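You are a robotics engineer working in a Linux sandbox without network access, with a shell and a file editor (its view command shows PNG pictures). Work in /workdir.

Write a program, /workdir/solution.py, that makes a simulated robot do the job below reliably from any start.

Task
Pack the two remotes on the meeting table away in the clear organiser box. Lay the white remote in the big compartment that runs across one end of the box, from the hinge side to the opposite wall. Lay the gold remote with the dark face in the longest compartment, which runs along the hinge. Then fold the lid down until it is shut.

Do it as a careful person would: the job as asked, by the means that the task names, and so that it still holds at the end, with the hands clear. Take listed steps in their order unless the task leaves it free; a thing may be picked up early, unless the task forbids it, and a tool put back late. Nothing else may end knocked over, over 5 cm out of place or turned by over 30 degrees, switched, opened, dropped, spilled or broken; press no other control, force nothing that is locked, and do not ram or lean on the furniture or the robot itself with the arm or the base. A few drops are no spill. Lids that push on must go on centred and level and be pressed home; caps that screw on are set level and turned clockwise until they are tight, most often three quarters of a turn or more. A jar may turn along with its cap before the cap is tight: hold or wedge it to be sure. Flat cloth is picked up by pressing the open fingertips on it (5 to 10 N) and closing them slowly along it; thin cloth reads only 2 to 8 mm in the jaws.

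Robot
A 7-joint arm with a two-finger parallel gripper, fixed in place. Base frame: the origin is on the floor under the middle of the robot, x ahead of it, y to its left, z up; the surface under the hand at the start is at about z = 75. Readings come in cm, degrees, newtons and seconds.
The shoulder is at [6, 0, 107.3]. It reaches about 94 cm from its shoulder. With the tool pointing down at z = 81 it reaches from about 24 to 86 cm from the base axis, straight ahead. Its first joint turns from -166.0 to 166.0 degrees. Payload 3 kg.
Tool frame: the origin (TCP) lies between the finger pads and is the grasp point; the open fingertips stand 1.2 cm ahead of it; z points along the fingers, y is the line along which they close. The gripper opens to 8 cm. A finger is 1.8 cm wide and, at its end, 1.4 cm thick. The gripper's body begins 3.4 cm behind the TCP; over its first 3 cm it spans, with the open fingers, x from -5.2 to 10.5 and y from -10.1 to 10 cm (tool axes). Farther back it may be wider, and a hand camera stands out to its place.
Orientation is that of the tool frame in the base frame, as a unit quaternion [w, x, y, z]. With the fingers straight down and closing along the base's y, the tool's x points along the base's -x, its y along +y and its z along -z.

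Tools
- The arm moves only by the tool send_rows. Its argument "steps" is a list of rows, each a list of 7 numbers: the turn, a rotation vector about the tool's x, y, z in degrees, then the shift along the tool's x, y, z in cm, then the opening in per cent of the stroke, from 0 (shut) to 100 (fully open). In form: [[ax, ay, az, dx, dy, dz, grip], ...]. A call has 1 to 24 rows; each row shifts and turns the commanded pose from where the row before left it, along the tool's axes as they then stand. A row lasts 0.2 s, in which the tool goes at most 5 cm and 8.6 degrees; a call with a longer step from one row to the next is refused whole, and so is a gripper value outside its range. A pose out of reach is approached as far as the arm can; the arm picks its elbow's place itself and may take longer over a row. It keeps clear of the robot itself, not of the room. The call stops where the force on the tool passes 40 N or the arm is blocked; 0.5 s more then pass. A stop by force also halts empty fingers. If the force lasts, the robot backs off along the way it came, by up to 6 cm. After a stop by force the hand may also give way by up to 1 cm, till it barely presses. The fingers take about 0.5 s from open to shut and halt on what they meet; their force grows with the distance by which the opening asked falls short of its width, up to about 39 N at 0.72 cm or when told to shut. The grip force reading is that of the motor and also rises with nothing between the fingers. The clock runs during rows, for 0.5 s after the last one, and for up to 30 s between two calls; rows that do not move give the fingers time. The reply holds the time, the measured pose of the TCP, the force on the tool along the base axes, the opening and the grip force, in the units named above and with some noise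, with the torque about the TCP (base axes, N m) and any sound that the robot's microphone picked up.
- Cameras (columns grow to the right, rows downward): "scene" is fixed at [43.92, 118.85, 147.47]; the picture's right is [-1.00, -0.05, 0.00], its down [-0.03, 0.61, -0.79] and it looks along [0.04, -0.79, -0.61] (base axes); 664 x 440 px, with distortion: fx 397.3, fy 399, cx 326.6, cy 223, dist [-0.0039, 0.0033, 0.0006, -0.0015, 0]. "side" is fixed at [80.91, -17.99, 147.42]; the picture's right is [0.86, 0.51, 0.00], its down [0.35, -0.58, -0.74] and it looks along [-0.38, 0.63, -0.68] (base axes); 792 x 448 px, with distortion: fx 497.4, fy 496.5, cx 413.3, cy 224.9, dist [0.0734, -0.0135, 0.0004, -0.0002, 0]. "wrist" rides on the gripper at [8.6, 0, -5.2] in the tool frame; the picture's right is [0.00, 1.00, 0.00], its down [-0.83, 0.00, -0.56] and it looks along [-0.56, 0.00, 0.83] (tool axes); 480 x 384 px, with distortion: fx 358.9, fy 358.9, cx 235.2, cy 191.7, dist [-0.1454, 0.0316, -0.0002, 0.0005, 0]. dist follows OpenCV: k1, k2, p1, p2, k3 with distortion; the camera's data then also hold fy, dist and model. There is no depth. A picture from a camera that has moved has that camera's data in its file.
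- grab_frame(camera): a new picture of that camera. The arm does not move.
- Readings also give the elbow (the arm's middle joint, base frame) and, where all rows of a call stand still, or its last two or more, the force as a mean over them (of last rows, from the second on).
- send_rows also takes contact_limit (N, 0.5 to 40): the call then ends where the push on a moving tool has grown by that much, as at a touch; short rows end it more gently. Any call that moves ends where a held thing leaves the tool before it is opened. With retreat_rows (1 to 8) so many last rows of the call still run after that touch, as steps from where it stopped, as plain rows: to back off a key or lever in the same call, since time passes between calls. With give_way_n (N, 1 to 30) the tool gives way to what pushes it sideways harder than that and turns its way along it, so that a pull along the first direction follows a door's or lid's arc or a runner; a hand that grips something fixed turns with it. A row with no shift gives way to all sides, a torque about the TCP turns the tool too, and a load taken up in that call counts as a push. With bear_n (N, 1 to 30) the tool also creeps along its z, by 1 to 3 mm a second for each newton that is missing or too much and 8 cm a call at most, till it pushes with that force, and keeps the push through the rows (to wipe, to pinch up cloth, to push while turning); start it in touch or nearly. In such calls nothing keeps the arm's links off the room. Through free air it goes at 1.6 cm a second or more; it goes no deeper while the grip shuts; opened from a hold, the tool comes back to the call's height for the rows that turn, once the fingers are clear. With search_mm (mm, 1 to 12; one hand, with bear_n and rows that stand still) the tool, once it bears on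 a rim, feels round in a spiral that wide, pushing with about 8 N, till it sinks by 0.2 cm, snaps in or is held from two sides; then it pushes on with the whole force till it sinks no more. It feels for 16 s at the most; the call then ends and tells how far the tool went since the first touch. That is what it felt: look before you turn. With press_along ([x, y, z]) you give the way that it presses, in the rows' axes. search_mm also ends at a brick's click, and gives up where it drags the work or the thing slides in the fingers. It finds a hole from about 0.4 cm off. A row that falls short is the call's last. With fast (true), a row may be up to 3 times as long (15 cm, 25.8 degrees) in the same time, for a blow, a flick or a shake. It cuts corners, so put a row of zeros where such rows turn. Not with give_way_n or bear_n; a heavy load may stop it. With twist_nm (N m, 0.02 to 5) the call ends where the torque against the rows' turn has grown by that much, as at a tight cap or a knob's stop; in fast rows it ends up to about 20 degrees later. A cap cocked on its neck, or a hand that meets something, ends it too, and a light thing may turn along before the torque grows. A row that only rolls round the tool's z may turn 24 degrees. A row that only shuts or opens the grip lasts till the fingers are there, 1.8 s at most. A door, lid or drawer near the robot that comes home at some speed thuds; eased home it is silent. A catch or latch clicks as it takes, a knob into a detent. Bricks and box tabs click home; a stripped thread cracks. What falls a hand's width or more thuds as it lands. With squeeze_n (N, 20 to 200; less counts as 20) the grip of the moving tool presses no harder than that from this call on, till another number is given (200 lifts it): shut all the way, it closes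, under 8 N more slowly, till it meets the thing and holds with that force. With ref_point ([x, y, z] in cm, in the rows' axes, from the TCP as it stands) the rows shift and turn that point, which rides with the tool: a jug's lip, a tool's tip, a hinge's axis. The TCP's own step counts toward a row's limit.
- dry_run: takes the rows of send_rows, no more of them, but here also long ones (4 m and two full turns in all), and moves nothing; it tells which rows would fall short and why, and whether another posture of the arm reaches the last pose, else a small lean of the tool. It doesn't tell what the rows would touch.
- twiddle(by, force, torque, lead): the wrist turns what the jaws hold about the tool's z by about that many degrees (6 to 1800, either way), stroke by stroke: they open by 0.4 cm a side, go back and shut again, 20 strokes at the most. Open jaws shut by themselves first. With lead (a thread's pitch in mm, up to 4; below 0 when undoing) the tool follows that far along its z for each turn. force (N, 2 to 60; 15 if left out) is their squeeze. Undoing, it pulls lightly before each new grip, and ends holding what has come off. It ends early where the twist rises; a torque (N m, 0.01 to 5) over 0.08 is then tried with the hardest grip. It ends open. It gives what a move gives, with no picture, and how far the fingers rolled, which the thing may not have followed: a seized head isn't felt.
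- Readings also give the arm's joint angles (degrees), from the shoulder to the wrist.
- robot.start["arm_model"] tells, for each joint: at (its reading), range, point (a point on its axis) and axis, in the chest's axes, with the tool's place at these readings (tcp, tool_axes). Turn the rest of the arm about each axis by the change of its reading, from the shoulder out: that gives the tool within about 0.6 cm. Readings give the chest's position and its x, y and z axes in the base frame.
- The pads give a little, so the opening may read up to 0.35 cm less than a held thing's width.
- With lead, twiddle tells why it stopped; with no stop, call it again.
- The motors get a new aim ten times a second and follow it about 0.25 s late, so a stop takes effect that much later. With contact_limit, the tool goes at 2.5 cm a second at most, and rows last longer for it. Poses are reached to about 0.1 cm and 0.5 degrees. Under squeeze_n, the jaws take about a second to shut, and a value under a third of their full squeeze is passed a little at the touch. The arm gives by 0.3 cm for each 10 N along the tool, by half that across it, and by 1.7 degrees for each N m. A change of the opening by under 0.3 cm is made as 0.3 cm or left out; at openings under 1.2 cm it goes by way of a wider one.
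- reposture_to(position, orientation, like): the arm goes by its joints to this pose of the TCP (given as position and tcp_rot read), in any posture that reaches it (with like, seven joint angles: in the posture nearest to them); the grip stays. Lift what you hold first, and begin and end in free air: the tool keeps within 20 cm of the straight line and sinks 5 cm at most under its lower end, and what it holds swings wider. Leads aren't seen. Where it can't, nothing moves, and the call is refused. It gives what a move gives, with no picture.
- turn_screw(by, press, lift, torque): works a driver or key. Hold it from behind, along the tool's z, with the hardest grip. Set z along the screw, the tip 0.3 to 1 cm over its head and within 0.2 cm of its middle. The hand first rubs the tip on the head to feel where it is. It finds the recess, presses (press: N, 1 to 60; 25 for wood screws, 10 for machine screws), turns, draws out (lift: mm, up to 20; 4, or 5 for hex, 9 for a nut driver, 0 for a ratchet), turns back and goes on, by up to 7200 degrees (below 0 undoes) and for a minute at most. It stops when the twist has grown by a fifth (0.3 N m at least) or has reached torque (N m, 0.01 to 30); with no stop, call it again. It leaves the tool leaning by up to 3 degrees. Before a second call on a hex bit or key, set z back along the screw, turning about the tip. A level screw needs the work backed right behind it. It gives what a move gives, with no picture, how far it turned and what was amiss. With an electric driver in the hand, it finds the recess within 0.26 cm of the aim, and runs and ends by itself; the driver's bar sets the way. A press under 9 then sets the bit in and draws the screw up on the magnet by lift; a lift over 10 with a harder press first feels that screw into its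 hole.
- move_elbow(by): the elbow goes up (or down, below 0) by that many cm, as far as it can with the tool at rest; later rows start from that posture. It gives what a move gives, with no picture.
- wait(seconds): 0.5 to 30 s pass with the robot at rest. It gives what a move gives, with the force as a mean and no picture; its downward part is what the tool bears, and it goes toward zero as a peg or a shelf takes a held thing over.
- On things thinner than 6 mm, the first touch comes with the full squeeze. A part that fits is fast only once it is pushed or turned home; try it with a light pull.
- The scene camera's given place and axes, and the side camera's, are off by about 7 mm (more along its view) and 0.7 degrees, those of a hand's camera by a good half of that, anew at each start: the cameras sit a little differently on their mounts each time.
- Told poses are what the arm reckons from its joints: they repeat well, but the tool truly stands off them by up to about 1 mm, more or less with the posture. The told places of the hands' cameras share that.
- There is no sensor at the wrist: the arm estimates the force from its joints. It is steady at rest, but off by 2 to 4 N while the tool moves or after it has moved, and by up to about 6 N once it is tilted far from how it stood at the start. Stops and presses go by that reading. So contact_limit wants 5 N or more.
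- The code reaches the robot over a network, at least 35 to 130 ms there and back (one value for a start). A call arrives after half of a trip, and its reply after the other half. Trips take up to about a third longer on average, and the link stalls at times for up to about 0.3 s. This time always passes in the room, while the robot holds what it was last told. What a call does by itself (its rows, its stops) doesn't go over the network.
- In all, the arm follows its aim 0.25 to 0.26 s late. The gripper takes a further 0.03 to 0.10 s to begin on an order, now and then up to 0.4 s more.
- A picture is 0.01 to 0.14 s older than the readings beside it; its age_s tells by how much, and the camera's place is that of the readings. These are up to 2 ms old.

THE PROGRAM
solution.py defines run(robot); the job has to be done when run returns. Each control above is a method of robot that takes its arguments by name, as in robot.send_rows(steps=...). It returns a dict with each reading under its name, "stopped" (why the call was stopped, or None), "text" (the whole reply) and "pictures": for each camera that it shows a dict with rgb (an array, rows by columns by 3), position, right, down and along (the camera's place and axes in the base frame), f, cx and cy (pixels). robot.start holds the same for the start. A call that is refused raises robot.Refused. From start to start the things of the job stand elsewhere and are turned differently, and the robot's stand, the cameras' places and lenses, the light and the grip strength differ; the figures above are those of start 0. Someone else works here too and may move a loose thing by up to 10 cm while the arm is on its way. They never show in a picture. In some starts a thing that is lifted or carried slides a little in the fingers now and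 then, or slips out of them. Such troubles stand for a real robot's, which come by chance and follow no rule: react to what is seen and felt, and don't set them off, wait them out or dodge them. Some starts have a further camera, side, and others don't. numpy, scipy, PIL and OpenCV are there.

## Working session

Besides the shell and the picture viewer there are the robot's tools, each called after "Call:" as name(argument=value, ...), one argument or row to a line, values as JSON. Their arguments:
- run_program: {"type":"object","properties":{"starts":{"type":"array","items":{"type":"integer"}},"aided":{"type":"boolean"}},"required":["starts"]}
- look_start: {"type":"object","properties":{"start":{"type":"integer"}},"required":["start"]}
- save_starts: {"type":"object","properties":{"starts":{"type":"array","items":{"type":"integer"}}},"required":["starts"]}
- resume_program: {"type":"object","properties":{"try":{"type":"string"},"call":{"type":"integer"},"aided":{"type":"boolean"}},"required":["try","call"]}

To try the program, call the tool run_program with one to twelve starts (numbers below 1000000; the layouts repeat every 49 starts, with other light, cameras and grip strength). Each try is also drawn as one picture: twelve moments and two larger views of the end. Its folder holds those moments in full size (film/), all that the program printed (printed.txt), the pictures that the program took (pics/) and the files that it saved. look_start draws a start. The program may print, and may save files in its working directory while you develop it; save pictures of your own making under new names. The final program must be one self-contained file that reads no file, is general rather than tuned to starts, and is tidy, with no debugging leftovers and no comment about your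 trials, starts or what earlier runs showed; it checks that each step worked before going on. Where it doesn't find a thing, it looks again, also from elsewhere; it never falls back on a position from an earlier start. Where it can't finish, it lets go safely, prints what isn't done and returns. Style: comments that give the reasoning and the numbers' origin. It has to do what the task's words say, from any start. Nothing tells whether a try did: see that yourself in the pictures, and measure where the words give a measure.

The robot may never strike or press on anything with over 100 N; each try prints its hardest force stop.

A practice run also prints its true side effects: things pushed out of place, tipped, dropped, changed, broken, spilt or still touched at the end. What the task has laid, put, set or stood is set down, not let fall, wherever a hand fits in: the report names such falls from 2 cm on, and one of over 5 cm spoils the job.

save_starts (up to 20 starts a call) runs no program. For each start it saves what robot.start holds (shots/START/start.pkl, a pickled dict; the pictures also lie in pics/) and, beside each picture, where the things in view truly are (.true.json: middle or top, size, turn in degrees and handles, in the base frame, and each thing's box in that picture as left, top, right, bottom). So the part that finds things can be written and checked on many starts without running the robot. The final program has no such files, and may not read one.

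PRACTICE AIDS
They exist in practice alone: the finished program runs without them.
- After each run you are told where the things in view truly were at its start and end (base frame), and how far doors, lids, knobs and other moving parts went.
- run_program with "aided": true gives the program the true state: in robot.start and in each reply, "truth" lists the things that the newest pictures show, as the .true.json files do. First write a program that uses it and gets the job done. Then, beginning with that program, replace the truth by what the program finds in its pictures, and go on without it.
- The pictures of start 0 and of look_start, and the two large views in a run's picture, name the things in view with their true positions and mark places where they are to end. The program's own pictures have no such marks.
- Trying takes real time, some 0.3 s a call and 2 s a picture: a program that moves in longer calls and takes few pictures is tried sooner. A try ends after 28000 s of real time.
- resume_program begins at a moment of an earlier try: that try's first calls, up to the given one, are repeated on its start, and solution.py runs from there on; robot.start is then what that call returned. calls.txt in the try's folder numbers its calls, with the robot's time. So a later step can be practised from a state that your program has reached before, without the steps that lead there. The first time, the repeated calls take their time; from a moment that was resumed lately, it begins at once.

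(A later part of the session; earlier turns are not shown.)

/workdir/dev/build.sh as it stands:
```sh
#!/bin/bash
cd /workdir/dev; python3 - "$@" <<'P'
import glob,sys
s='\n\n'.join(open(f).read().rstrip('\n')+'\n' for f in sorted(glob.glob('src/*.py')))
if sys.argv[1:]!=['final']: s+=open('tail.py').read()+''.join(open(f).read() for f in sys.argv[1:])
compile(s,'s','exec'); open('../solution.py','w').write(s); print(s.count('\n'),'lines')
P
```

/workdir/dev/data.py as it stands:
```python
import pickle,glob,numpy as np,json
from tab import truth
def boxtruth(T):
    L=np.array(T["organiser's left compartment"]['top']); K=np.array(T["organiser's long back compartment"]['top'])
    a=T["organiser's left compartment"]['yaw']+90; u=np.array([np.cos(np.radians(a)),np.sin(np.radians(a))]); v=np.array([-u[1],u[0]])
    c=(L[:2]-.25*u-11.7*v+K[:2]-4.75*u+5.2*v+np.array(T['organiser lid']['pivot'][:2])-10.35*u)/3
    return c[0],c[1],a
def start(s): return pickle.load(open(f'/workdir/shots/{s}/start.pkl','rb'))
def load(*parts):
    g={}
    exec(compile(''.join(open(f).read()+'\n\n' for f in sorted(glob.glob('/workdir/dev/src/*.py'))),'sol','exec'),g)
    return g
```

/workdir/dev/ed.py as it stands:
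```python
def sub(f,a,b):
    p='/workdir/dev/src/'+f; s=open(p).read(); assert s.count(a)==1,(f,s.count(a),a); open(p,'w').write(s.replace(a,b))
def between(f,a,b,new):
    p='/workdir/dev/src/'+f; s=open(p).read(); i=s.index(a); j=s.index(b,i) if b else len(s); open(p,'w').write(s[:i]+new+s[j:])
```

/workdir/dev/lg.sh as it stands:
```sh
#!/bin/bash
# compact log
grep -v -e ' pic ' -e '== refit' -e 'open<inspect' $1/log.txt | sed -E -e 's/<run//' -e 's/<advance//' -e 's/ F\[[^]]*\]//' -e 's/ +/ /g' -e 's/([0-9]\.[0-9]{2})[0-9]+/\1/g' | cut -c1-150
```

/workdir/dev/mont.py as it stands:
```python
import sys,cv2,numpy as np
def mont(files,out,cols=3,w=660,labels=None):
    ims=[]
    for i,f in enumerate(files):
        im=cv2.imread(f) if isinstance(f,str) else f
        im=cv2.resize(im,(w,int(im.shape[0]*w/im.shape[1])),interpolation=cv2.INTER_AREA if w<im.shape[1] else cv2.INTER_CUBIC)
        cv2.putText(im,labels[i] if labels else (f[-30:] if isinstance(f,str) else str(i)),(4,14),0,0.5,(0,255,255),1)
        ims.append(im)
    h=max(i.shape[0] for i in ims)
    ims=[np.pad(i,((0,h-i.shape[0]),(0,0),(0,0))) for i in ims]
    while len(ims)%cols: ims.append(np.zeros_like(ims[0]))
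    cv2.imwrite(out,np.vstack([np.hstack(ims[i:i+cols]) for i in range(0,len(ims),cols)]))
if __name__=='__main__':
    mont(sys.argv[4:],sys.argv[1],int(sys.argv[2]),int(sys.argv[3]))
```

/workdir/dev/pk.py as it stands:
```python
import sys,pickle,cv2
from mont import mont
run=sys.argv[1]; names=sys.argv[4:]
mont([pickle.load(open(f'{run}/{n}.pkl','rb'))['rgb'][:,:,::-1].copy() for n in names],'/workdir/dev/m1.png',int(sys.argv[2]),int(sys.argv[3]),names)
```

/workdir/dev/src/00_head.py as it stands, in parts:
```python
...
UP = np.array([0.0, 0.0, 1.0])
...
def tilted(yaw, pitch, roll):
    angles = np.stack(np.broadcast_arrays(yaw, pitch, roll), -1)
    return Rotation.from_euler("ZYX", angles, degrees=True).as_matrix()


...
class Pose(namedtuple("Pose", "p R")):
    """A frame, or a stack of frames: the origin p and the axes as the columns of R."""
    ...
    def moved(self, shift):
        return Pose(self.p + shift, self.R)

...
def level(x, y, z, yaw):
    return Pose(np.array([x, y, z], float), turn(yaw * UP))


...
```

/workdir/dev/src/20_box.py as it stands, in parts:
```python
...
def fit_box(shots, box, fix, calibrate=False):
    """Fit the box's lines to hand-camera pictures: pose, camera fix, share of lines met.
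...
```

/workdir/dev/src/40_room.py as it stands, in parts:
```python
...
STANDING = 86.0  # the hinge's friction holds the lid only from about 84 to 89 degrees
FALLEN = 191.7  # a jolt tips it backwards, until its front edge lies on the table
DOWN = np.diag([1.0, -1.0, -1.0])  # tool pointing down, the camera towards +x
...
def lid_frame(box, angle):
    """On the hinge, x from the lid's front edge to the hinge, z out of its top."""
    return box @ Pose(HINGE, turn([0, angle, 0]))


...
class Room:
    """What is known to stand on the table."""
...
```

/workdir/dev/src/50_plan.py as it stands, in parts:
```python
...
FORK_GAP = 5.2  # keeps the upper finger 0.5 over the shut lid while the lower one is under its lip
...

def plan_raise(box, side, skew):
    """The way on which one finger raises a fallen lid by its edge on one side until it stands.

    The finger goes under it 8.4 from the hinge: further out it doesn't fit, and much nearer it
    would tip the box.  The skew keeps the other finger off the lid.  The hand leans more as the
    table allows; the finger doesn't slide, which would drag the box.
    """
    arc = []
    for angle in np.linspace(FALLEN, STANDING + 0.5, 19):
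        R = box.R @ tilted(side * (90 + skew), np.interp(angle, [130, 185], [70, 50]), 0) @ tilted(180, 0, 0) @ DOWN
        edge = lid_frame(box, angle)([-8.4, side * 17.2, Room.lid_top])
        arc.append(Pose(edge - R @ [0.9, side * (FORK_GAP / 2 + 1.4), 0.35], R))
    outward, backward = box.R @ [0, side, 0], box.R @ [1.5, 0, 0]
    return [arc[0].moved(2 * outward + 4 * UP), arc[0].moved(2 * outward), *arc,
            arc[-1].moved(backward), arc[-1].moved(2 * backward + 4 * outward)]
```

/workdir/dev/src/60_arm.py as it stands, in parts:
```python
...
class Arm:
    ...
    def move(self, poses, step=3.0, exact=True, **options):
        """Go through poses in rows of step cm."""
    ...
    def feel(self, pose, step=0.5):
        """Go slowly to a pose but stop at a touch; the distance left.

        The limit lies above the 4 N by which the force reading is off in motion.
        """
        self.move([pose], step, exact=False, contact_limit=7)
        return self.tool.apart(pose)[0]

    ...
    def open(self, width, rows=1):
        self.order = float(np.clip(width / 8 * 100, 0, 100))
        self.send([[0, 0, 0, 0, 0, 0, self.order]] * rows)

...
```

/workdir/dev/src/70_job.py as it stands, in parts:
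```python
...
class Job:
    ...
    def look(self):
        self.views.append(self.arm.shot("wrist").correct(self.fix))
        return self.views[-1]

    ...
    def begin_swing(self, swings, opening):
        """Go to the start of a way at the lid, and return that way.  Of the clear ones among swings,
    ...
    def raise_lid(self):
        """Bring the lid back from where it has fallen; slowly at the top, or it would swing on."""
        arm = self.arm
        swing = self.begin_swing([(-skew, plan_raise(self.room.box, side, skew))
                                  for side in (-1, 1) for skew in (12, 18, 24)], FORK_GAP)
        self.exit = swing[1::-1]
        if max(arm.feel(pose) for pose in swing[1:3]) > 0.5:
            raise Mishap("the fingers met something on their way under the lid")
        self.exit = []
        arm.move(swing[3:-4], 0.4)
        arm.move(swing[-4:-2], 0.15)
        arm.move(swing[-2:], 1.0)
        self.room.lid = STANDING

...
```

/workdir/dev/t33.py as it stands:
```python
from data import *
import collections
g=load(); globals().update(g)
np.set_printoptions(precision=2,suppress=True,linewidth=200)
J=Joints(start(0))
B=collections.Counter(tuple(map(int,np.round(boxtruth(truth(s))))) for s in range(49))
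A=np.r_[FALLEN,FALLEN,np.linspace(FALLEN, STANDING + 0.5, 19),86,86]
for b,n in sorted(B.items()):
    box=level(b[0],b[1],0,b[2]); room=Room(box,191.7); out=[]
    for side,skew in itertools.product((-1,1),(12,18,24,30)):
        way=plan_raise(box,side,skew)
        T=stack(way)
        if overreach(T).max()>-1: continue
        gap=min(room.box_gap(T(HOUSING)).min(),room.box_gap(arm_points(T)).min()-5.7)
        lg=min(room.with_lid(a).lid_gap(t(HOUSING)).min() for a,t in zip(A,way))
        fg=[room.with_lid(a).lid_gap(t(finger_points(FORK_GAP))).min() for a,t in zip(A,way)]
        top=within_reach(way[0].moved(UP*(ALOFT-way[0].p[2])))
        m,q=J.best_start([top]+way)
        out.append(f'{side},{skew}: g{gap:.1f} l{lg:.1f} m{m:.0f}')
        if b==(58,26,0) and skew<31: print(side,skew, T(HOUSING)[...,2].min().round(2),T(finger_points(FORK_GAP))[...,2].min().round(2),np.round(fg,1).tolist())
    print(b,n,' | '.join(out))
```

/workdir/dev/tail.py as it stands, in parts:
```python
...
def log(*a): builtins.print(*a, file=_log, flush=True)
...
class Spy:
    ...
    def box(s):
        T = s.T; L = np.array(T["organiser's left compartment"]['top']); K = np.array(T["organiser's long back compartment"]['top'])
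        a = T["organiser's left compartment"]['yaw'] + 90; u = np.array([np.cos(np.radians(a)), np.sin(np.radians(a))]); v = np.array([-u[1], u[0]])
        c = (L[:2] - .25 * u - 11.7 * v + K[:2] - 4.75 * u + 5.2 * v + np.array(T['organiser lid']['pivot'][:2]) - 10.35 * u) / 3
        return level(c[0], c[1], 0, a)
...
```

```bash
cd /workdir/dev; grep -e TEST -e '   k ' -e ' pic' -e 'feel' -e '  lid' ../runs/038_start37/log.txt | cut -c1-130; ls ../runs/038_start37/*.pkl
```

```text
     lid 191.8 box [60.2 25.8] -3 | [ 0.  11.5 76.1] 0 0 | [ 4.3 -2.4 76.1] -100 0
TEST 8.4 0.35 50 [60.23 25.68  0.  ] -3.1000000000000005
#7 t383.7  feel n5 p[81.05, 3.18, 76.53] F[1.9, 0.8, 2.9] w5.2 q[-1, 63, -8, 72, 70, 61, 55]   
#8 t385.4  feel n5 p[81.18, 5.65, 76.81] F[1.2, 0.8, -0.3] w5.2 q[0, 62, -7, 72, 71, 59, 56]   
#9 pic wrist 
#10 pic side 
   k 1 191.8 [60.18 25.8   0.  ] -3.0000000000000004 0
     lid 189.7 box [60.2 25.9] -3 | [-0.1 11.5 76.1] 0 0 | [ 4.3 -2.4 76.1] -99 0
   k 2 189.7 [60.18 25.94  0.  ] -3.0000000000000004 0
#13 pic wrist 
     lid 191.1 box [60.2 26.1] -3 | [-0.1 11.5 76.1] 1 0 | [ 4.4 -2.4 76.1] -99 0
   k 3 191.1 [60.18 26.14  0.  ] -3.0000000000000004 0
     lid 188.5 box [60.2 26.1] -2 | [-0.  11.6 76.1] 0 0 | [ 4.3 -2.4 76.1] -100 0
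   k 4 188.5 [60.21 26.15  0.  ] -2.0 0
     lid 191.8 box [60.2 26.2] -2 | [-0.  11.5 76.1] 0 0 | [ 4.3 -2.4 76.1] -100 0
   k 5 191.8 [60.21 26.18  0.  ] -2.0 0
#17 pic wrist 
   k 6 191.8 [60.21 26.18  0.  ] -2.0 0
     lid 191.8 box [60.2 26.3] -2 | [ 0.  11.5 76.1] 0 0 | [ 4.3 -2.5 76.1] -100 0
   k 7 191.8 [60.18 26.31  0.  ] -2.0 0
   k 8 191.8 [60.18 26.31  0.  ] -2.0 0
TEST 7.2 -0.05 52 [60.23 26.19  0.  ] -2.0999999999999996
#23 t397.4  feel n4 p[80.33, 4.45, 76.76] F[0.7, 1.3, 0.8] w5.2 q[-2, 62, -6, 74, 70, 61, 53]   
#24 t399.1  feel n5 p[80.42, 6.94, 76.7] F[1.7, 1.0, 0.2] w5.2 q[-1, 62, -4, 74, 71, 60, 54]   
#25 pic wrist 
#26 pic side 
   k 1 191.8 [60.18 26.31  0.  ] -2.0 0
     lid 190.9 box [60.2 26.4] -2 | [ 0.  11.5 76.1] 0 0 | [ 4.3 -2.4 76.1] -99 0
   k 2 190.9 [60.18 26.38  0.  ] -2.0 0
#29 pic wrist 
     lid 188.8 box [60.1 26.5] -2 | [-0.  11.5 76.1] 0 0 | [ 4.2 -2.4 76.1] -99 0
   k 3 188.8 [60.14 26.55  0.  ] -2.0 0
     lid 188.4 box [60.1 26.6] -2 | [-0.1 11.5 76.1] 0 0 | [ 4.3 -2.4 76.1] -99 0
   k 4 188.4 [60.14 26.65  0.  ] -2.0 0
     lid 186.3 box [60.1 26.6] -2 | [-0.1 11.5 76.1] 0 0 | [ 4.3 -2.4 76.1] -99 0
   k 5 186.3 [60.11 26.65  0.  ] -2.0 0
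#33 pic wrist 
     lid 185.0 box [60.  26.8] -2 | [-0.1 11.4 76.1] 0 0 | [ 4.3 -2.4 76.1] -99 0
   k 6 185.0 [60.04 26.78  0.  ] -2.0 0
     lid 183.5 box [60.1 26.8] -2 | [-0.1 11.4 76.1] 0 0 | [ 4.3 -2.5 76.1] -99 0
   k 7 183.5 [60.08 26.85  0.  ] -2.0 0
     lid 180.9 box [60.  26.9] -2 | [-0.1 11.4 76.1] 1 0 | [ 4.4 -2.4 76.1] -99 0
   k 8 180.9 [60.01 26.88  0.  ] -2.0 0
     lid 184.2 box [59.9 26.9] -2 | [-0.1 11.5 76.1] 0 0 | [ 4.3 -2.4 76.1] -99 0
     lid 185.6 box [60.  26.9] -1 | [ 0.1 11.5 76.1] 0 0 | [ 4.3 -2.4 76.1] -100 0
     lid 188.2 box [60. 27.] -2 | [-0.2 11.5 76.1] 1 0 | [ 4.3 -2.5 76.1] -99 0
     lid 191.0 box [60. 27.] -1 | [-0.  11.5 76.1] 0 0 | [ 4.3 -2.4 76.1] -100 0
     lid 191.7 box [60.  27.1] -1 | [ 0.  11.4 76.1] 0 0 | [ 4.3 -2.4 76.1] -100 0
TEST 6.2 -0.35 52 [60.03 26.94  0.  ] -1.1000000000000003
#47 t418.8  feel n5 p[79.52, 5.78, 76.7] F[2.6, 0.0, -0.8] w5.2 q[-1, 60, -6, 76, 71, 61, 52]   
#48 t420.4  feel n5 p[79.59, 8.21, 76.64] F[1.0, 0.0, 0.6] w5.2 q[1, 60, -5, 76, 72, 59, 53]   
#49 pic wrist 
#50 pic side 
     lid 191.7 box [60.  27.1] -1 | [ 0.  11.5 76.1] 0 0 | [ 4.3 -2.4 76.1] -100 0
   k 1 191.7 [59.98 27.12  0.  ] -1.0 0
     lid 190.9 box [60.  27.1] -1 | [ 0.  11.5 76.1] 0 0 | [ 4.4 -2.4 76.1] -99 0
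   k 2 190.9 [59.98 27.12  0.  ] -1.0 0
#53 pic wrist 
     lid 189.4 box [60.  27.3] -1 | [-0.  11.4 76.1] 0 0 | [ 4.3 -2.5 76.1] -99 0
   k 3 189.4 [60.05 27.26  0.  ] -1.0 0
     lid 187.8 box [60.  27.3] -1 | [-0.1 11.4 76.1] 0 0 | [ 4.3 -2.4 76.1] -99 0
   k 4 187.8 [59.98 27.29  0.  ] -1.0 0
     lid 186.4 box [60.  27.3] -1 | [-0.1 11.4 76.1] 0 0 | [ 4.3 -2.4 76.1] -99 0
   k 5 186.4 [59.98 27.29  0.  ] -1.0 0
#57 pic wrist 
     lid 183.9 box [59.9 27.4] -1 | [-0.  11.4 76.1] 0 0 | [ 4.3 -2.5 76.1] -99 0
   k 6 183.9 [59.95 27.36  0.  ] -1.0 0
     lid 183.0 box [59.9 27.3] -1 | [-0.  11.5 76.1] 0 0 | [ 4.3 -2.4 76.1] -99 0
   k 7 183.0 [59.95 27.32  0.  ] -1.0 0
     lid 180.1 box [59.9 27.4] -1 | [-0.  11.4 76.1] 0 0 | [ 4.4 -2.4 76.1] -99 0
   k 8 180.1 [59.95 27.36  0.  ] -1.0 0
     lid 182.8 box [59.9 27.4] -1 | [-0.  11.4 76.1] 0 0 | [ 4.3 -2.4 76.1] -99 0
     lid 185.1 box [59.9 27.4] -1 | [-0.  11.4 76.1] 0 0 | [ 4.4 -2.4 76.1] -99 0
     lid 186.3 box [59.9 27.4] -1 | [-0.  11.5 76.1] 0 0 | [ 4.3 -2.4 76.1] -99 0
     lid 189.2 box [59.9 27.5] -1 | [-0.1 11.4 76.1] 0 0 | [ 4.3 -2.4 76.1] -99 0
     lid 191.6 box [60.  27.5] -1 | [-0.1 11.4 76.1] 0 0 | [ 4.4 -2.4 76.1] -99 0
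     lid 191.7 box [60.  27.5] -1 | [-0.1 11.4 76.1] 0 0 | [ 4.4 -2.4 76.1] -99 0
../runs/038_start37/p009_wrist.pkl
../runs/038_start37/p010_side.pkl
../runs/038_start37/p013_wrist.pkl
../runs/038_start37/p017_wrist.pkl
../runs/038_start37/p025_wrist.pkl
../runs/038_start37/p026_side.pkl
../runs/038_start37/p029_wrist.pkl
../runs/038_start37/p033_wrist.pkl
../runs/038_start37/p049_wrist.pkl
../runs/038_start37/p050_side.pkl
../runs/038_start37/p053_wrist.pkl
../runs/038_start37/p057_wrist.pkl
```

```bash
cd /workdir/dev; python3 pk.py ../runs 3 480 038_start37/p009_wrist 038_start37/p013_wrist 038_start37/p017_wrist 038_start37/p049_wrist 038_start37/p053_wrist 038_start37/p057_wrist; grep -E '^#(1[0-9]|5[0-9]) ' ../runs/038_start37/log.txt | cut -c1-120
```

```text
#10 pic side 
#11 t386.5   n1 p[81.28, 5.63, 76.87] F[0.6, 1.0, -0.6] w5.2 q[0, 63, -6, 72, 71, 60, 56]   
#12 t387.5   n2 p[81.38, 5.69, 77.33] F[1.3, 1.0, -2.0] w5.19 q[-1, 62, -6, 72, 71, 61, 56]   
#13 pic wrist 
#14 t388.5   n1 p[81.43, 5.67, 77.41] F[2.6, -0.8, -3.0] w5.19 q[-1, 63, -6, 71, 72, 62, 55]   
#15 t389.5   n2 p[81.57, 5.75, 77.83] F[2.9, 0.7, -2.0] w5.19 q[-2, 62, -5, 72, 72, 62, 55]   
#16 t390.4   n1 p[81.69, 5.58, 78.12] F[1.3, 1.1, 0.2] w5.2 q[-2, 63, -5, 71, 72, 62, 54]   
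#17 pic wrist 
#18 t391.4   n1 p[81.7, 5.68, 78.29] F[2.3, -0.2, -0.7] w5.19 q[-3, 63, -4, 71, 73, 63, 54]   
#19 t392.4   n2 p[81.68, 5.81, 78.7] F[1.5, -1.2, -0.5] w5.2 q[-3, 62, -4, 71, 73, 64, 54]   
#50 pic side 
#51 t421.7   n2 p[79.75, 8.32, 76.88] F[2.6, -0.3, -0.4] w5.2 q[0, 60, -4, 76, 72, 60, 52]   
#52 t422.6   n1 p[79.87, 8.22, 77.1] F[2.1, -1.9, -1.6] w5.19 q[0, 61, -4, 76, 72, 60, 52]   
#53 pic wrist 
#54 t423.5   n1 p[79.96, 8.35, 77.27] F[2.3, -0.7, -1.6] w5.19 q[-1, 61, -3, 76, 73, 61, 52]   
#55 t424.3   n1 p[79.97, 8.33, 77.52] F[2.4, 0.2, -1.4] w5.2 q[-1, 61, -3, 75, 73, 62, 52]   
#56 t425.2   n1 p[80.03, 8.31, 77.7] F[2.7, 0.5, -2.0] w5.2 q[-2, 61, -3, 75, 73, 62, 51]   
#57 pic wrist 
#58 t426.2   n1 p[80.11, 8.32, 78.0] F[3.5, 0.3, -1.5] w5.2 q[-2, 61, -2, 75, 74, 62, 51]   
#59 t427.0   n1 p[80.14, 8.35, 78.12] F[3.0, 0.0, -2.9] w5.2 q[-3, 61, -2, 75, 74, 63, 51]   
```

View /workdir/dev/m1.png

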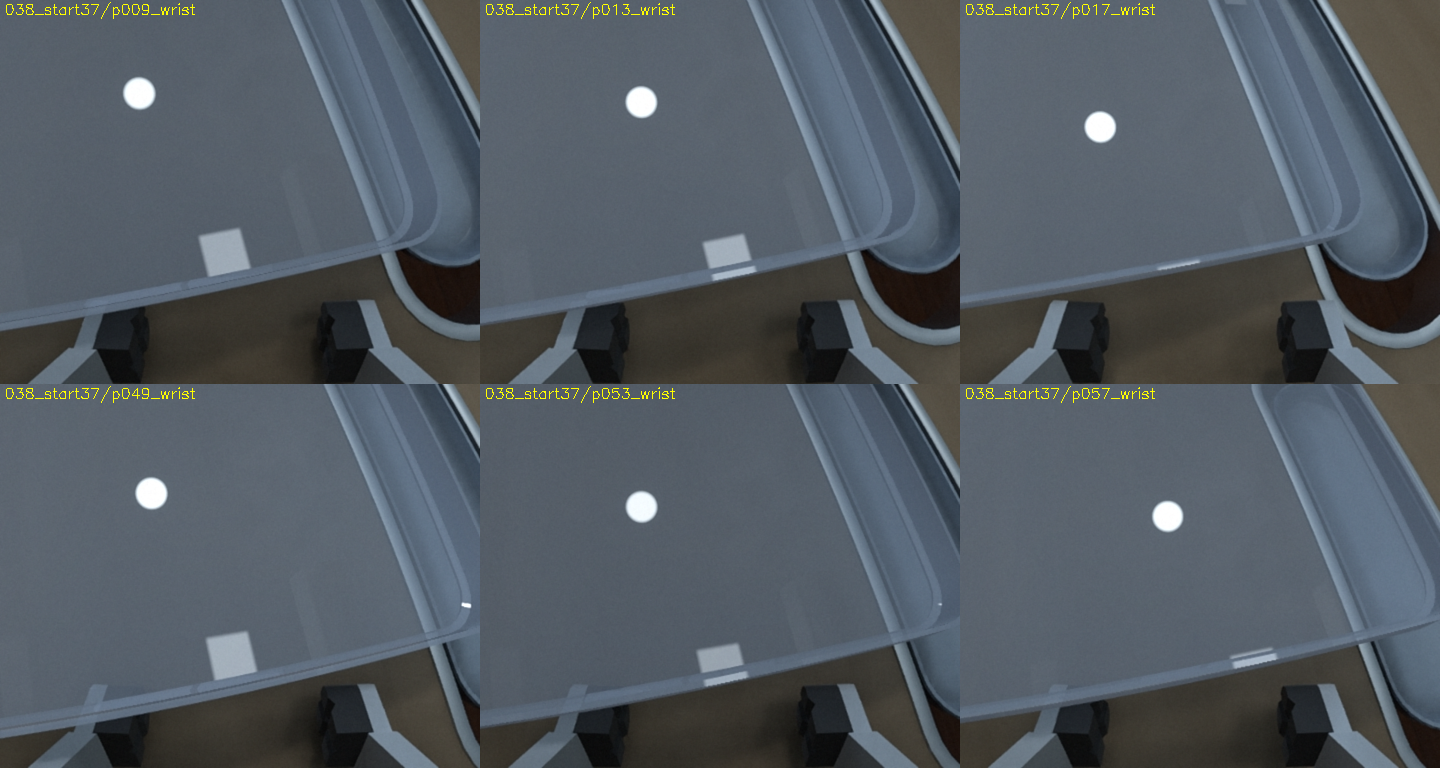

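```bash
cd /workdir/dev; python3 - <<'P'
from ed import *
between('50_plan.py','def plan_raise',None,'''def plan_raise(box, side, skew):
    """The way on which one finger raises a fallen lid by its edge on one side until it stands.

    The finger goes under it 6.2 from the hinge: further out only its tip fits, and much nearer it
    would tip the box.  The skew keeps the other finger off the lid.  The hand leans more as soon as
    the table allows, so that the edge stays on the finger.  Near the top, where the lid hardly
    presses, the finger slides outwards; there its own error turns the lid less.
    """
    arc = []
    for angle in np.linspace(FALLEN, STANDING, 22):
        lean, radius = np.interp(angle, [150, 180, FALLEN], [70, 61, 52]), np.interp(angle, [95, 115], [14, 6.2])
        R = box.R @ tilted(side * (90 + skew), lean, 0) @ tilted(180, 0, 0) @ DOWN
        edge = lid_frame(box, angle)([-radius, side * 17.2, Room.lid_top])
        arc.append(Pose(edge - R @ [0.9, side * (FORK_GAP / 2 + 1.4), -0.35], R))
    outward, backward = box.R @ [0, side, 0], box.R @ [1.5, 0, 0]
    return [arc[0].moved(2.5 * outward + 4 * UP), arc[0].moved(2.5 * outward), *arc,
            arc[-1].moved(backward), arc[-1].moved(2 * backward + 4 * outward)]
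''')
s=open('t33.py').read().replace('19)','22)')
open('t33.py','w').write(s)
P
OMP_NUM_THREADS=1 python3 t33.py; ./build.sh
```

```text
(23, 60, 45) 1 -1,12: g2.0 l1.1 m34 | -1,18: g1.4 l0.7 m36 | -1,24: g0.8 l0.3 m35 | -1,30: g0.3 l0.2 m34
(26, -58, 270) 1 -1,12: g2.0 l1.1 m22 | -1,18: g1.4 l0.7 m27 | -1,24: g0.8 l0.3 m31 | -1,30: g0.3 l0.2 m32
(26, -53, 270) 1 -1,12: g2.0 l1.1 m34 | -1,18: g1.4 l0.7 m37 | -1,24: g0.8 l0.3 m38 | -1,30: g0.3 l0.2 m38
(44, 53, 90) 1 1,12: g2.0 l1.1 m36 | 1,18: g1.4 l0.7 m39 | 1,24: g0.8 l0.3 m41 | 1,30: g0.3 l0.2 m42
(48, 42, 45) 1 
(53, 26, 0) 1 -1,12: g2.0 l1.1 m44 | -1,18: g1.4 l0.7 m43 | -1,24: g0.8 l0.3 m42 | -1,30: g0.3 l0.2 m40
(53, 31, 0) 4 -1,12: g2.0 l1.1 m43 | -1,18: g1.4 l0.7 m42 | -1,24: g0.8 l0.3 m41 | -1,30: g0.3 l0.2 m38
(53, 36, 0) 1 -1,12: g2.0 l1.1 m41 | -1,18: g1.4 l0.7 m41 | -1,24: g0.8 l0.3 m38 | -1,30: g0.3 l0.2 m35
(54, 53, 90) 2 1,12: g2.0 l1.1 m33 | 1,18: g1.4 l0.7 m35 | 1,24: g0.8 l0.3 m36 | 1,30: g0.3 l0.2 m37
(55, 28, 45) 1 1,12: g2.0 l1.1 m29 | 1,18: g1.4 l0.7 m33 | 1,24: g0.8 l0.3 m36 | 1,30: g0.3 l0.2 m38
(55, 35, 45) 1 1,30: g0.3 l0.2 m25
-1 12 75.37 75.25 [2.0, 1.6, 0.0, 0.1, 0.1, 0.1, 0.1, 0.0, 0.0, 0.0, 0.0, 0.0, 0.0, -0.0, -0.0, -0.0, -0.0, -0.0, -0.0, -0.1, -0.1, -0.1, -0.1, -0.2, 1.0, 4.2]
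-1 18 75.37 75.25 [2.0, 1.6, 0.1, 0.1, 0.1, 0.1, 0.1, 0.0, 0.0, 0.0, 0.0, 0.0, 0.0, 0.0, 0.0, -0.0, -0.0, -0.0, -0.0, -0.1, -0.1, -0.1, -0.1, -0.2, 0.9, 4.3]
-1 24 75.37 75.25 [2.1, 1.6, 0.1, 0.1, 0.1, 0.1, 0.1, 0.1, 0.0, 0.0, 0.0, 0.0, 0.0, 0.0, 0.0, 0.0, 0.0, -0.0, -0.0, -0.0, -0.1, -0.1, -0.1, -0.2, 0.8, 4.4]
-1 30 75.37 75.25 [2.1, 1.7, 0.0, 0.0, 0.1, 0.1, 0.1, 0.1, 0.1, 0.0, 0.0, 0.0, 0.0, 0.0, 0.0, 0.0, 0.0, 0.0, -0.0, -0.0, -0.0, -0.1, -0.1, -0.2, 0.7, 4.6]
(58, 26, 0) 4 -1,12: g2.0 l1.1 m38 | -1,18: g1.4 l0.7 m39 | -1,24: g0.8 l0.3 m39 | -1,30: g0.3 l0.2 m38
(58, 31, 0) 14 -1,12: g2.0 l1.1 m38 | -1,18: g1.4 l0.7 m38 | -1,24: g0.8 l0.3 m38 | -1,30: g0.3 l0.2 m35
(58, 36, 0) 7 -1,12: g2.0 l1.1 m37 | -1,18: g1.4 l0.7 m37 | -1,24: g0.8 l0.3 m36 | -1,30: g0.3 l0.2 m33
(62, 28, 45) 1 1,18: g1.4 l0.7 m23 | 1,24: g0.8 l0.3 m28 | 1,30: g0.3 l0.2 m31
(62, 42, 45) 1 
(63, 26, 0) 2 -1,12: g2.0 l1.1 m28 | -1,18: g1.4 l0.7 m32 | -1,24: g0.8 l0.3 m33 | -1,30: g0.3 l0.2 m33
(63, 31, 0) 1 -1,12: g2.0 l1.1 m29 | -1,18: g1.4 l0.7 m32 | -1,24: g0.8 l0.3 m32 | -1,30: g0.3 l0.2 m32
(63, 36, 0) 1 -1,12: g2.0 l1.1 m29 | -1,18: g1.4 l0.7 m31 | -1,24: g0.8 l0.3 m31 | -1,30: g0.3 l0.2 m29
(67, -23, -45) 1 -1,18: g1.4 l0.7 m26 | -1,24: g0.8 l0.3 m29 | -1,30: g0.3 l0.2 m30
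(69, 21, 45) 2 1,12: g2.0 l1.1 m21 | 1,18: g1.4 l0.7 m27 | 1,24: g0.8 l0.3 m30 | 1,30: g0.3 l0.2 m32
1657 lines
```

Call:
resume_program(
  try="035_start37",
  call=181,
  aided=true,
)

```text
start 37: the program ran to its end; ended at 663 s after 114 calls; force stops 0; side effects: organiser was pushed out of place; port cover right was pushed out of place; picture: runs/039_start37/film.png
truly, at the start (base frame, cm): white office remote middle [39.1, 40.5, 75.9], turned 68.0 degrees; organiser's left compartment top [58.7, 37.7, 75.2], turned -90.0 degrees; gold remote middle [36.9, 20.5, 75.9], turned 162.0 degrees; organiser's long back compartment top [63.2, 20.8, 75.2], turned -90.0 degrees; organiser lid middle [69.1, 26.0, 90.4], turned to 86.0 degrees (shut 0.0, open 191.0)
truly, at the end (base frame, cm): white office remote middle [31.3, 38.9, 76.1], turned -69.0 degrees; organiser's left compartment top [32.5, 40.5, 75.2], turned -74.0 degrees; gold remote middle [38.3, 27.7, 76.1], turned -164.0 degrees; organiser's long back compartment top [41.4, 25.5, 75.2], turned -74.0 degrees; organiser lid middle [46.2, 32.2, 90.4], turned to 88.9 degrees (shut 0.0, open 191.0); organiser latch middle [44.7, 31.8, 101.1], turned to 26.7 degrees (shut 0.0, open 80.0); mode key middle [39.6, 27.2, 77.1], slid to -0.0 (shut 0.0, open 0.1); fan key middle [38.5, 26.8, 77.1], slid to -0.0 (shut 0.0, open 0.1); power key middle [37.4, 26.5, 77.1], slid to -0.0 (shut 0.0, open 0.1); swing key middle [39.3, 28.3, 77.1], slid to -0.0 (shut 0.0, open 0.1); sleep key middle [38.2, 28.0, 77.1], slid to -0.0 (shut 0.0, open 0.1); turbo key middle [37.1, 27.6, 77.1], slid to -0.0 (shut 0.0, open 0.1); eco key middle [39.0, 29.2, 77.1], slid to -0.0 (shut 0.0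, open 0.1); quiet key middle [37.9, 28.9, 77.1], slid to -0.0 (shut 0.0, open 0.1); light key middle [36.8, 28.6, 77.1], slid to -0.0 (shut 0.0, open 0.1); timer key middle [38.8, 30.1, 77.1], slid to -0.0 (shut 0.0, open 0.1)
truly, parts that move: organiser lid turns from 0 (shut) to 191 (open) degrees: 86 at the start, 86 to 191.9 on the way, 88.9 at the end; power key slides from 0 (shut) to 1 (open) mm: -0 at the start, -0 to -0 on the way, -0 at the end; light key slides from 0 (shut) to 1 (open) mm: -0 at the start, -0 to -0 on the way, -0 at the end; fan key slides from 0 (shut) to 1 (open) mm: -0 at the start, -0 to -0 on the way, -0 at the end; lock key slides from 0 (shut) to 1 (open) mm: -0 at the start, -0 to -0 on the way, -0 at the end; sleep key slides from 0 (shut) to 1 (open) mm: -0 at the start, -0 to -0 on the way, -0 at the end; plus key slides from 0 (shut) to 1 (open) mm: -0 at the start, -0 to -0 on the way, -0 at the end; mode key slides from 0 (shut) to 1 (open) mm: -0 at the start, -0 to -0 on the way, -0 at the end
Giving up: the lid is out of reach
Not done: the lid is not shut
```

```bash
cd /workdir/dev; ./lg.sh ../runs/039_start37 | sed -n 15,75p
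```

```text
 hold -12 37.11 [-3.48 27.6 -6.71 78.49 57.11 76.31 80.35] [ 0.79 -0. -0.62]
#15 t397.6 reposture<begin_swing<raise_lid<fold_lid n2 p[48.35, 20.58, 115.02] w8.01 q[9, -17, 15, 124, 4, 72, -4] 
#16 t400.4 reposture_to reposture<reposture<begin_swing<raise_lid<fold_lid n0 p[78.92, 3.65, 114.94] w8.01 q[-6, 28, -4, 78, 56, 76, 81] 
#18 t401.6 open<begin_swing<raise_lid<fold_lid n1 p[78.91, 3.7, 114.97] w5.2 q[-6, 28, -4, 78, 56, 76, 81] 
#19 t404.7 begin_swing<raise_lid<fold_lid n12 p[79.0, 3.68, 80.74] w5.2 q[-6, 54, 0, 82, 67, 58, 53] 
#20 t407.2 feel<<genexpr><raise_lid<fold_lid n9 p[78.95, 3.63, 76.72] w5.2 q[-6, 59, 0, 79, 68, 57, 52] 
#21 t409.0 feel<<genexpr><raise_lid<fold_lid n6 p[78.97, 6.2, 76.62] w5.2 q[-5, 58, 1, 80, 68, 55, 52] 
#22 t414.1 raise_lid<fold_lid n22 p[78.84, 6.51, 82.53] w5.2 q[-12, 56, 6, 82, 77, 67, 46] 
 lid 145.5 box [59.7 26.6] -3 | [ 0. 11.5 76.1] 0 0 | [ 4.3 -2.4 76.1] -100 0
#23 t419.1 raise_lid<fold_lid n22 p[77.25, 6.58, 89.38] w5.2 q[-13, 45, 7, 91, 77, 68, 48] 
 lid 110.9 box [59.4 26.9] -4 | [-0. 11.5 76.1] 0 0 | [ 4.3 -2.5 76.1] -99 0
#24 t421.5 raise_lid<fold_lid n9 p[76.23, 6.71, 92.67] w5.2 q[-14, 40, 7, 95, 77, 68, 49] 
 lid 101.7 box [59.4 26.9] -4 | [-0. 11.5 76.1] 0 0 | [ 4.3 -2.5 76.1] -99 0
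#25 t425.8 raise_lid<fold_lid n18 p[73.96, 6.74, 93.34] w5.2 q[-14, 36, 8, 100, 78, 68, 47] 
 lid 92.0 box [59.4 26.9] -4 | [-0. 11.5 76.1] 0 0 | [ 4.3 -2.5 76.1] -99 0
#26 t427.8 raise_lid<fold_lid n7 p[76.54, 2.58, 93.44] w5.2 q[-16, 41, 6, 92, 74, 71, 50] 
 lid 191.7 box [59.4 26.9] -4 | [-0. 11.5 76.1] 0 0 | [ 4.3 -2.5 76.1] -99 0
#28 t433.3 go<inspect n22 p[58.43, 14.06, 107.05] w5.2 q[-3, -5, 13, 128, 30, 50, 13] 
#29 t435.9 go<inspect n10 p[48.36, 20.55, 106.95] w5.2 q[4, -14, 21, 133, 5, 60, -4] 
 met 0.77 [59.51 26.62 0. ] -3.95
 label 0.18 [-0.14 -0. 3.01]
 lid seen 191.7
 in place white 0.91 [ 0.05 11.53 77. ]
 in place gold 0.78 [ 4.43 -2.32 77. ]
 hold -12 38.74 [ 3.08 25.69 -14.16 81.9 60.31 76.37 79.15] [ 0.79 -0. -0.62]
#32 t441.5 reposture<begin_swing<raise_lid<fold_lid n3 p[48.46, 20.5, 115.05] w8.01 q[4, -17, 19, 124, 6, 72, -5] 
#33 t444.4 reposture_to reposture<reposture<begin_swing<raise_lid<fold_lid n0 p[78.02, 4.5, 115.01] w8.01 q[2, 26, -13, 82, 60, 76, 80] 
#35 t445.6 open<begin_swing<raise_lid<fold_lid n1 p[78.02, 4.52, 115.0] w5.2 q[2, 26, -13, 82, 60, 76, 80] 
#36 t448.8 begin_swing<raise_lid<fold_lid n12 p[78.05, 4.54, 80.68] w5.2 q[0, 52, -7, 85, 73, 60, 52] 
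#37 t451.0 feel<<genexpr><raise_lid<fold_lid n8 p[77.95, 4.52, 76.71] w5.2 q[-1, 57, -6, 82, 74, 59, 49] 
#38 t452.7 feel<<genexpr><raise_lid<fold_lid n5 p[78.3, 7.02, 76.7] w5.2 q[1, 57, -5, 82, 75, 57, 50] 
#39 t457.8 raise_lid<fold_lid n22 p[77.99, 7.26, 82.57] w5.2 q[-7, 54, 0, 85, 83, 69, 44] 
 lid 144.0 box [59.1 27.4] -4 | [-0.1 11.5 76.1] 0 0 | [ 4.3 -2.4 76.1] -99 0
#40 t462.8 raise_lid<fold_lid n22 p[76.32, 7.41, 89.35] w5.2 q[-7, 44, 0, 93, 82, 70, 46] 
 lid 110.3 box [58.8 27.6] -4 | [ 0.1 11.5 76.1] 0 0 | [ 4.3 -2.4 76.1] -100 0
#41 t465.2 raise_lid<fold_lid n9 p[75.41, 7.49, 92.69] w5.2 q[-7, 38, 0, 97, 81, 70, 48] 
 lid 101.8 box [58.8 27.6] -4 | [ 0.1 11.5 76.1] 0 0 | [ 4.3 -2.4 76.1] -100 0
#42 t469.7 raise_lid<fold_lid n19 p[72.89, 7.62, 93.42] w5.2 q[-7, 34, 0, 104, 82, 69, 46] 
 lid 90.9 box [58.8 27.6] -4 | [ 0.1 11.5 76.1] 0 0 | [ 4.3 -2.4 76.1] -100 0
#43 t471.7 raise_lid<fold_lid n7 p[75.75, 3.38, 93.35] w5.2 q[-10, 39, -1, 94, 79, 74, 49] thud 
 lid 191.9 box [36.8 28.2] 15 | [-1.3 10.4 76.1] 5 0 | [ 2.3 -2.3 76.1] -90 0
#45 t477.2 go<inspect n22 p[57.76, 14.94, 107.03] w5.2 q[4, -6, 6, 129, 29, 49, 14] 
#46 t479.8 go<inspect n10 p[47.86, 21.29, 107.02] w5.2 q[11, -14, 15, 133, 4, 60, -3] 
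 met 0.0 [59.51 26.62 0. ] -3.95
 met 0.05 [44.58 30.07 0. ] 11.75
#49 t482.3 open<survey<inspect n1 p[47.83, 21.25, 106.95] w8.01 q[11, -14, 15, 134, 4, 60, -3] 
#50 t484.4 overhead<survey<inspect n7 p[49.08, 0.01, 107.05] w8.01 q[-2, -20, 2, 140, 1, 60, -1] 
#52 t487.2 overhead<survey<inspect n8 p[42.66, 23.97, 106.87] w8.01 q[18, -19, 15, 139, 5, 60, -4] 
#54 t492.1 overhead<survey<inspect n18 p[26.85, 35.05, 107.07] w8.01 q[17, -32, 39, 143, 22, 64, 79] 
#56 t497.2 overhead<survey<inspect n22 p[35.45, 21.72, 106.99] w8.01 q[30, -33, 6, 150, 4, 62, -29] 
#57 t499.7 overhead<survey<inspect n9 p[39.22, 16.18, 107.08] w8.01 q[34, -32, -8, 150, -5, 62, -74] 
== survey box [36.92 28.02] 15.21 fix [ 0.08 0.07 -0.21 0.12 0.1 0.28] 8.5s 
#59 t503.6 overhead<inspect n15 p[27.15, 19.62, 106.99] w8.01 q[28, -51, 14, 161, 11, 70, -10] 
 label 0.10 [ 0.24 -0. 0.26]
 lid seen 191.7
 in place white 0.84 [-1.23 10.53 77. ]
 in place gold 0.33 [ 2.41 -2.14 77. ]
#62 t509.5 looks_at<examine<find n8 p[56.33, 20.92, 107.05] w8.01 q[12, 0, 11, 119, 0, 61, 0] 
 examine gold 0.26 [ 49.26 -15.06 76.8 ]
#65 t514.4 looks_at<examine<find n14 p[64.85, 16.08, 106.89] w8.01 q[5, 11, 11, 104, -2, 65, -81] 
 examine free gold 0.83 (array([ 3.3 , -3.33, 78.82]), array([ 0.06, -0.02, 1. ])) 
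```

```bash
cd /workdir/dev; cat > x8.py <<'P'

def _run(robot):
    job = Job(robot); arm = job.arm
    box = level(60.22, 25.67, 0, -3.43); job.room = Room(box, FALLEN); job.fix = np.array([0.1, 0.05, -0.2, 0.12, 0.05, 0.28])
    swing = job.begin_swing([(0, plan_raise(box, -1, 12))], FORK_GAP)
    arm.feel(swing[1]); arm.feel(swing[2])
    for a, b in ((3, 7), (7, 12), (12, 17), (17, 20), (20, 22)):
        arm.move(swing[a:b], 0.6)
        shot = job.look()
        B = robot.box(); new, _, met = fit_box([shot], box, job.fix)
        log('   FIT', b, robot.T['organiser lid']['now'], 'true', B.p, B.yaw, 'fit', new.p, new.yaw, met)
P
./build.sh x8.py
```

```text
1668 lines
```

Call:
resume_program(
  try="035_start37",
  call=181,
  aided=true,
)

```text
start 37: the program ran to its end; ended at 394 s after 17 calls; force stops 0; side effects: organiser lid is still touched; picture: runs/040_start37/film.png
truly, at the start (base frame, cm): white office remote middle [39.1, 40.5, 75.9], turned 68.0 degrees; organiser's left compartment top [58.7, 37.7, 75.2], turned -90.0 degrees; gold remote middle [36.9, 20.5, 75.9], turned 162.0 degrees; organiser's long back compartment top [63.2, 20.8, 75.2], turned -90.0 degrees; organiser lid middle [69.1, 26.0, 90.4], turned to 86.0 degrees (shut 0.0, open 191.0)
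truly, at the end (base frame, cm): white office remote middle [60.3, 38.0, 76.1], turned -94.0 degrees; organiser's left compartment top [60.7, 38.2, 75.2], turned -94.0 degrees; gold remote middle [63.7, 23.8, 76.1], turned 167.0 degrees; organiser's long back compartment top [63.9, 21.0, 75.2], turned -94.0 degrees; organiser lid middle [72.9, 25.6, 90.0], turned to 101.7 degrees (shut 0.0, open 191.0); organiser latch middle [73.7, 25.5, 100.7], turned to 26.2 degrees (shut 0.0, open 80.0); pen cap middle [63.1, 3.8, 75.8], turned -96.0 degrees; pen cap middle [61.1, 1.5, 75.8], turned 81.0 degrees; cable port cover middle [90.0, 15.0, 74.4], turned -90.0 degrees; mode key middle [64.6, 22.7, 77.1], slid to -0.0 (shut 0.0, open 0.1); swing key middle [64.9, 23.9, 77.1], slid to -0.0 (shut 0.0, open 0.1); fan key middle [63.5, 23.0, 77.1], slid to -0.0 (shut 0.0, open 0.1); sleep key middle [63.7, 24.1, 77.1], slid to -0.0 (shut 0.0, open 0.1); pen barrel middle [58.7, -2.9, 75.6], turned 146.0 degrees; power key middle [62.4, 23.3, 77.1], slid to -0.0 (shut 0.0, open 0.1); quiet key middle [64.0, 25.0, 77.1], slid to -0.0 (shut 0.0, open 0.1)
truly, parts that move: organiser lid turns from 0 (shut) to 191 (open) degrees: 86 at the start, 86 to 191.8 on the way, 101.7 at the end; power key slides from 0 (shut) to 1 (open) mm: -0 at the start, -0 to -0 on the way, -0 at the end; light key slides from 0 (shut) to 1 (open) mm: -0 at the start, -0 to -0 on the way, -0 at the end; fan key slides from 0 (shut) to 1 (open) mm: -0 at the start, -0 to -0 on the way, -0 at the end; lock key slides from 0 (shut) to 1 (open) mm: -0 at the start, -0 to -0 on the way, -0 at the end; sleep key slides from 0 (shut) to 1 (open) mm: -0 at the start, -0 to -0 on the way, -0 at the end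; plus key slides from 0 (shut) to 1 (open) mm: -0 at the start, -0 to -0 on the way, -0 at the end; mode key slides from 0 (shut) to 1 (open) mm: -0 at the start, -0 to -0 on the way, -0 at the end
```

```bash
cd /workdir/dev; grep FIT ../runs/040_start37/log.txt; python3 pk.py ../runs 3 480 $(cd ../runs; ls 040_start37/*wrist.pkl | sed 's/.pkl//')
```

```text
   FIT 7 176.2 true [60.08 26.    0.  ] -3.0000000000000004 fit [60.22 25.67  0.  ] -3.43 0.0
   FIT 12 151.8 true [59.98 26.2   0.  ] -3.0000000000000004 fit [60.22 25.67  0.  ] -3.43 0.0
   FIT 17 132.0 true [59.58 26.53  0.  ] -4.0 fit [60.22 25.67  0.  ] -3.43 0.0
   FIT 20 113.6 true [59.58 26.53  0.  ] -4.0 fit [60.22 25.67  0.  ] -3.43 0.0
   FIT 22 101.7 true [59.58 26.53  0.  ] -4.0 fit [60.22 25.67  0.  ] -3.43 0.0
```

View /workdir/dev/m1.png

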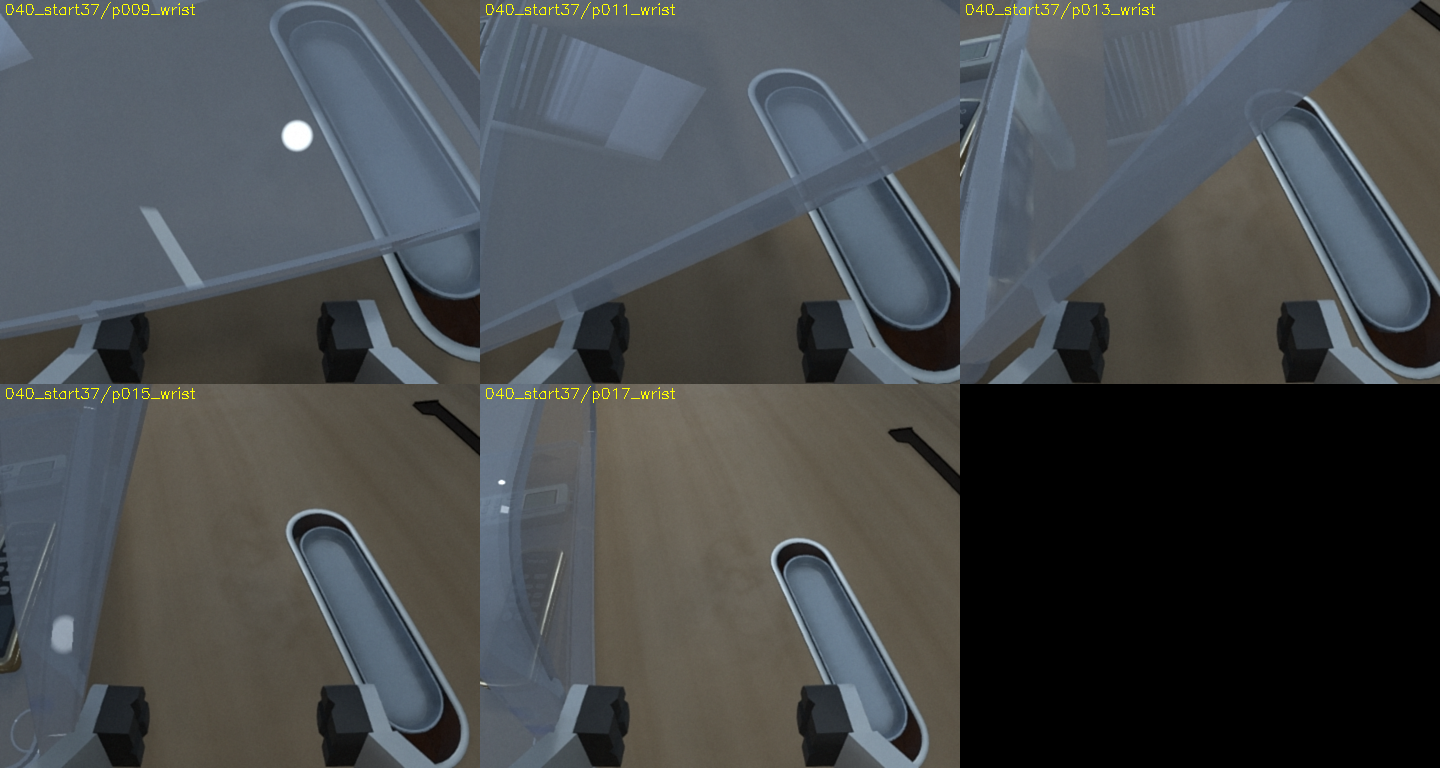

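```bash
cd /workdir/dev; python3 - <<'P'
from ed import *
between('50_plan.py','def plan_raise',None,'''def plan_raise(box, side, skew):
    """The way on which one finger raises a fallen lid by its edge on one side until it stands.

    The finger goes under it 6.2 from the hinge: further out only its tip fits, and much nearer it
    would tip the box.  The skew keeps the other finger off the lid.  The hand leans more as soon as
    the table allows, so that the edge stays on the finger.  Near the top, where the lid hardly
    presses, the finger slides outwards; there its own error turns the lid least.  It goes on
    by 1.3, or 4.5 degrees, as the box creeps away from it and the edge rides on its thinner tip.
    """
    arc = []
    for angle in np.linspace(FALLEN, STANDING - 4.5, 23):
        lean, radius = np.interp(angle, [150, 180, FALLEN], [70, 61, 52]), np.interp(angle, [92, 112], [17, 6.2])
        R = box.R @ tilted(side * (90 + skew), lean, 0) @ tilted(180, 0, 0) @ DOWN
        edge = lid_frame(box, angle)([-radius, side * 17.2, Room.lid_top])
        deep = np.interp(angle, [130, FALLEN], [1.0, 0.35])
        arc.append(Pose(edge - R @ [0.9, side * (FORK_GAP / 2 + 1.4), -deep], R))
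    outward, backward = box.R @ [0, side, 0], box.R @ [1, 0, 0]
    return [arc[0].moved(2.5 * outward + 4 * UP), arc[0].moved(2.5 * outward), *arc,
            arc[-1].moved(backward + 0.5 * outward), arc[-1].moved(2 * backward + 4 * outward)]
''')
sub('70_job.py','arm.move(swing[3:-4], 0.4)','arm.move(swing[3:-4], 0.6)')
P
./build.sh
```

```text
1659 lines
```

Call:
resume_program(
  try="035_start37",
  call=181,
  aided=true,
)

```text
start 37: the program ran to its end; ended at 469 s after 46 calls; force stops 0; side effects: none; picture: runs/041_start37/film.png
truly, at the start (base frame, cm): white office remote middle [39.1, 40.5, 75.9], turned 68.0 degrees; organiser's left compartment top [58.7, 37.7, 75.2], turned -90.0 degrees; gold remote middle [36.9, 20.5, 75.9], turned 162.0 degrees; organiser's long back compartment top [63.2, 20.8, 75.2], turned -90.0 degrees; organiser lid middle [69.1, 26.0, 90.4], turned to 86.0 degrees (shut 0.0, open 191.0)
truly, at the end (base frame, cm): white office remote middle [60.3, 38.0, 76.1], turned -93.0 degrees; organiser's left compartment top [60.7, 38.2, 75.2], turned -93.0 degrees; gold remote middle [63.8, 23.9, 76.1], turned 167.0 degrees; organiser's long back compartment top [64.1, 21.1, 75.2], turned -93.0 degrees; organiser lid middle [59.9, 26.5, 81.3], turned to -0.0 degrees (shut 0.0, open 191.0); organiser latch middle [49.3, 27.1, 80.0], turned to 26.1 degrees (shut 0.0, open 80.0); organiser box middle [59.7, 26.5, 77.7], turned -93.0 degrees; power key middle [62.5, 23.3, 77.1], slid to -0.0 (shut 0.0, open 0.1); light key middle [63.0, 25.3, 77.1], slid to -0.0 (shut 0.0, open 0.1); fan key middle [63.7, 23.0, 77.1], slid to -0.0 (shut 0.0, open 0.1); quiet key middle [64.1, 25.1, 77.1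], slid to -0.0 (shut 0.0, open 0.1); mode key middle [64.8, 22.8, 77.1], slid to -0.0 (shut 0.0, open 0.1); plus key middle [63.7, 27.3, 77.1], slid to -0.0 (shut 0.0, open 0.1); lock key middle [56.3, 36.9, 77.1], slid to -0.0 (shut 0.0, open 0.1); minus key middle [65.4, 26.9, 77.1], slid to -0.0 (shut 0.0, open 0.1); light key middle [57.3, 36.9, 77.1], slid to -0.0 (shut 0.0, open 0.1)
truly, parts that move: organiser lid turns from 0 (shut) to 191 (open) degrees: 86 at the start, -0 to 191.8 on the way, -0 at the end; power key slides from 0 (shut) to 1 (open) mm: -0 at the start, -0 to -0 on the way, -0 at the end; light key slides from 0 (shut) to 1 (open) mm: -0 at the start, -0 to -0 on the way, -0 at the end; fan key slides from 0 (shut) to 1 (open) mm: -0 at the start, -0 to -0 on the way, -0 at the end; lock key slides from 0 (shut) to 1 (open) mm: -0 at the start, -0 to -0 on the way, -0 at the end; sleep key slides from 0 (shut) to 1 (open) mm: -0 at the start, -0 to -0 on the way, -0 at the end; plus key slides from 0 (shut) to 1 (open) mm: -0 at the start, -0 to -0 on the way, -0 at the end; mode key slides from 0 (shut) to 1 (open) mm: -0 at the start, -0 to -0 on the way, -0 at the end
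```

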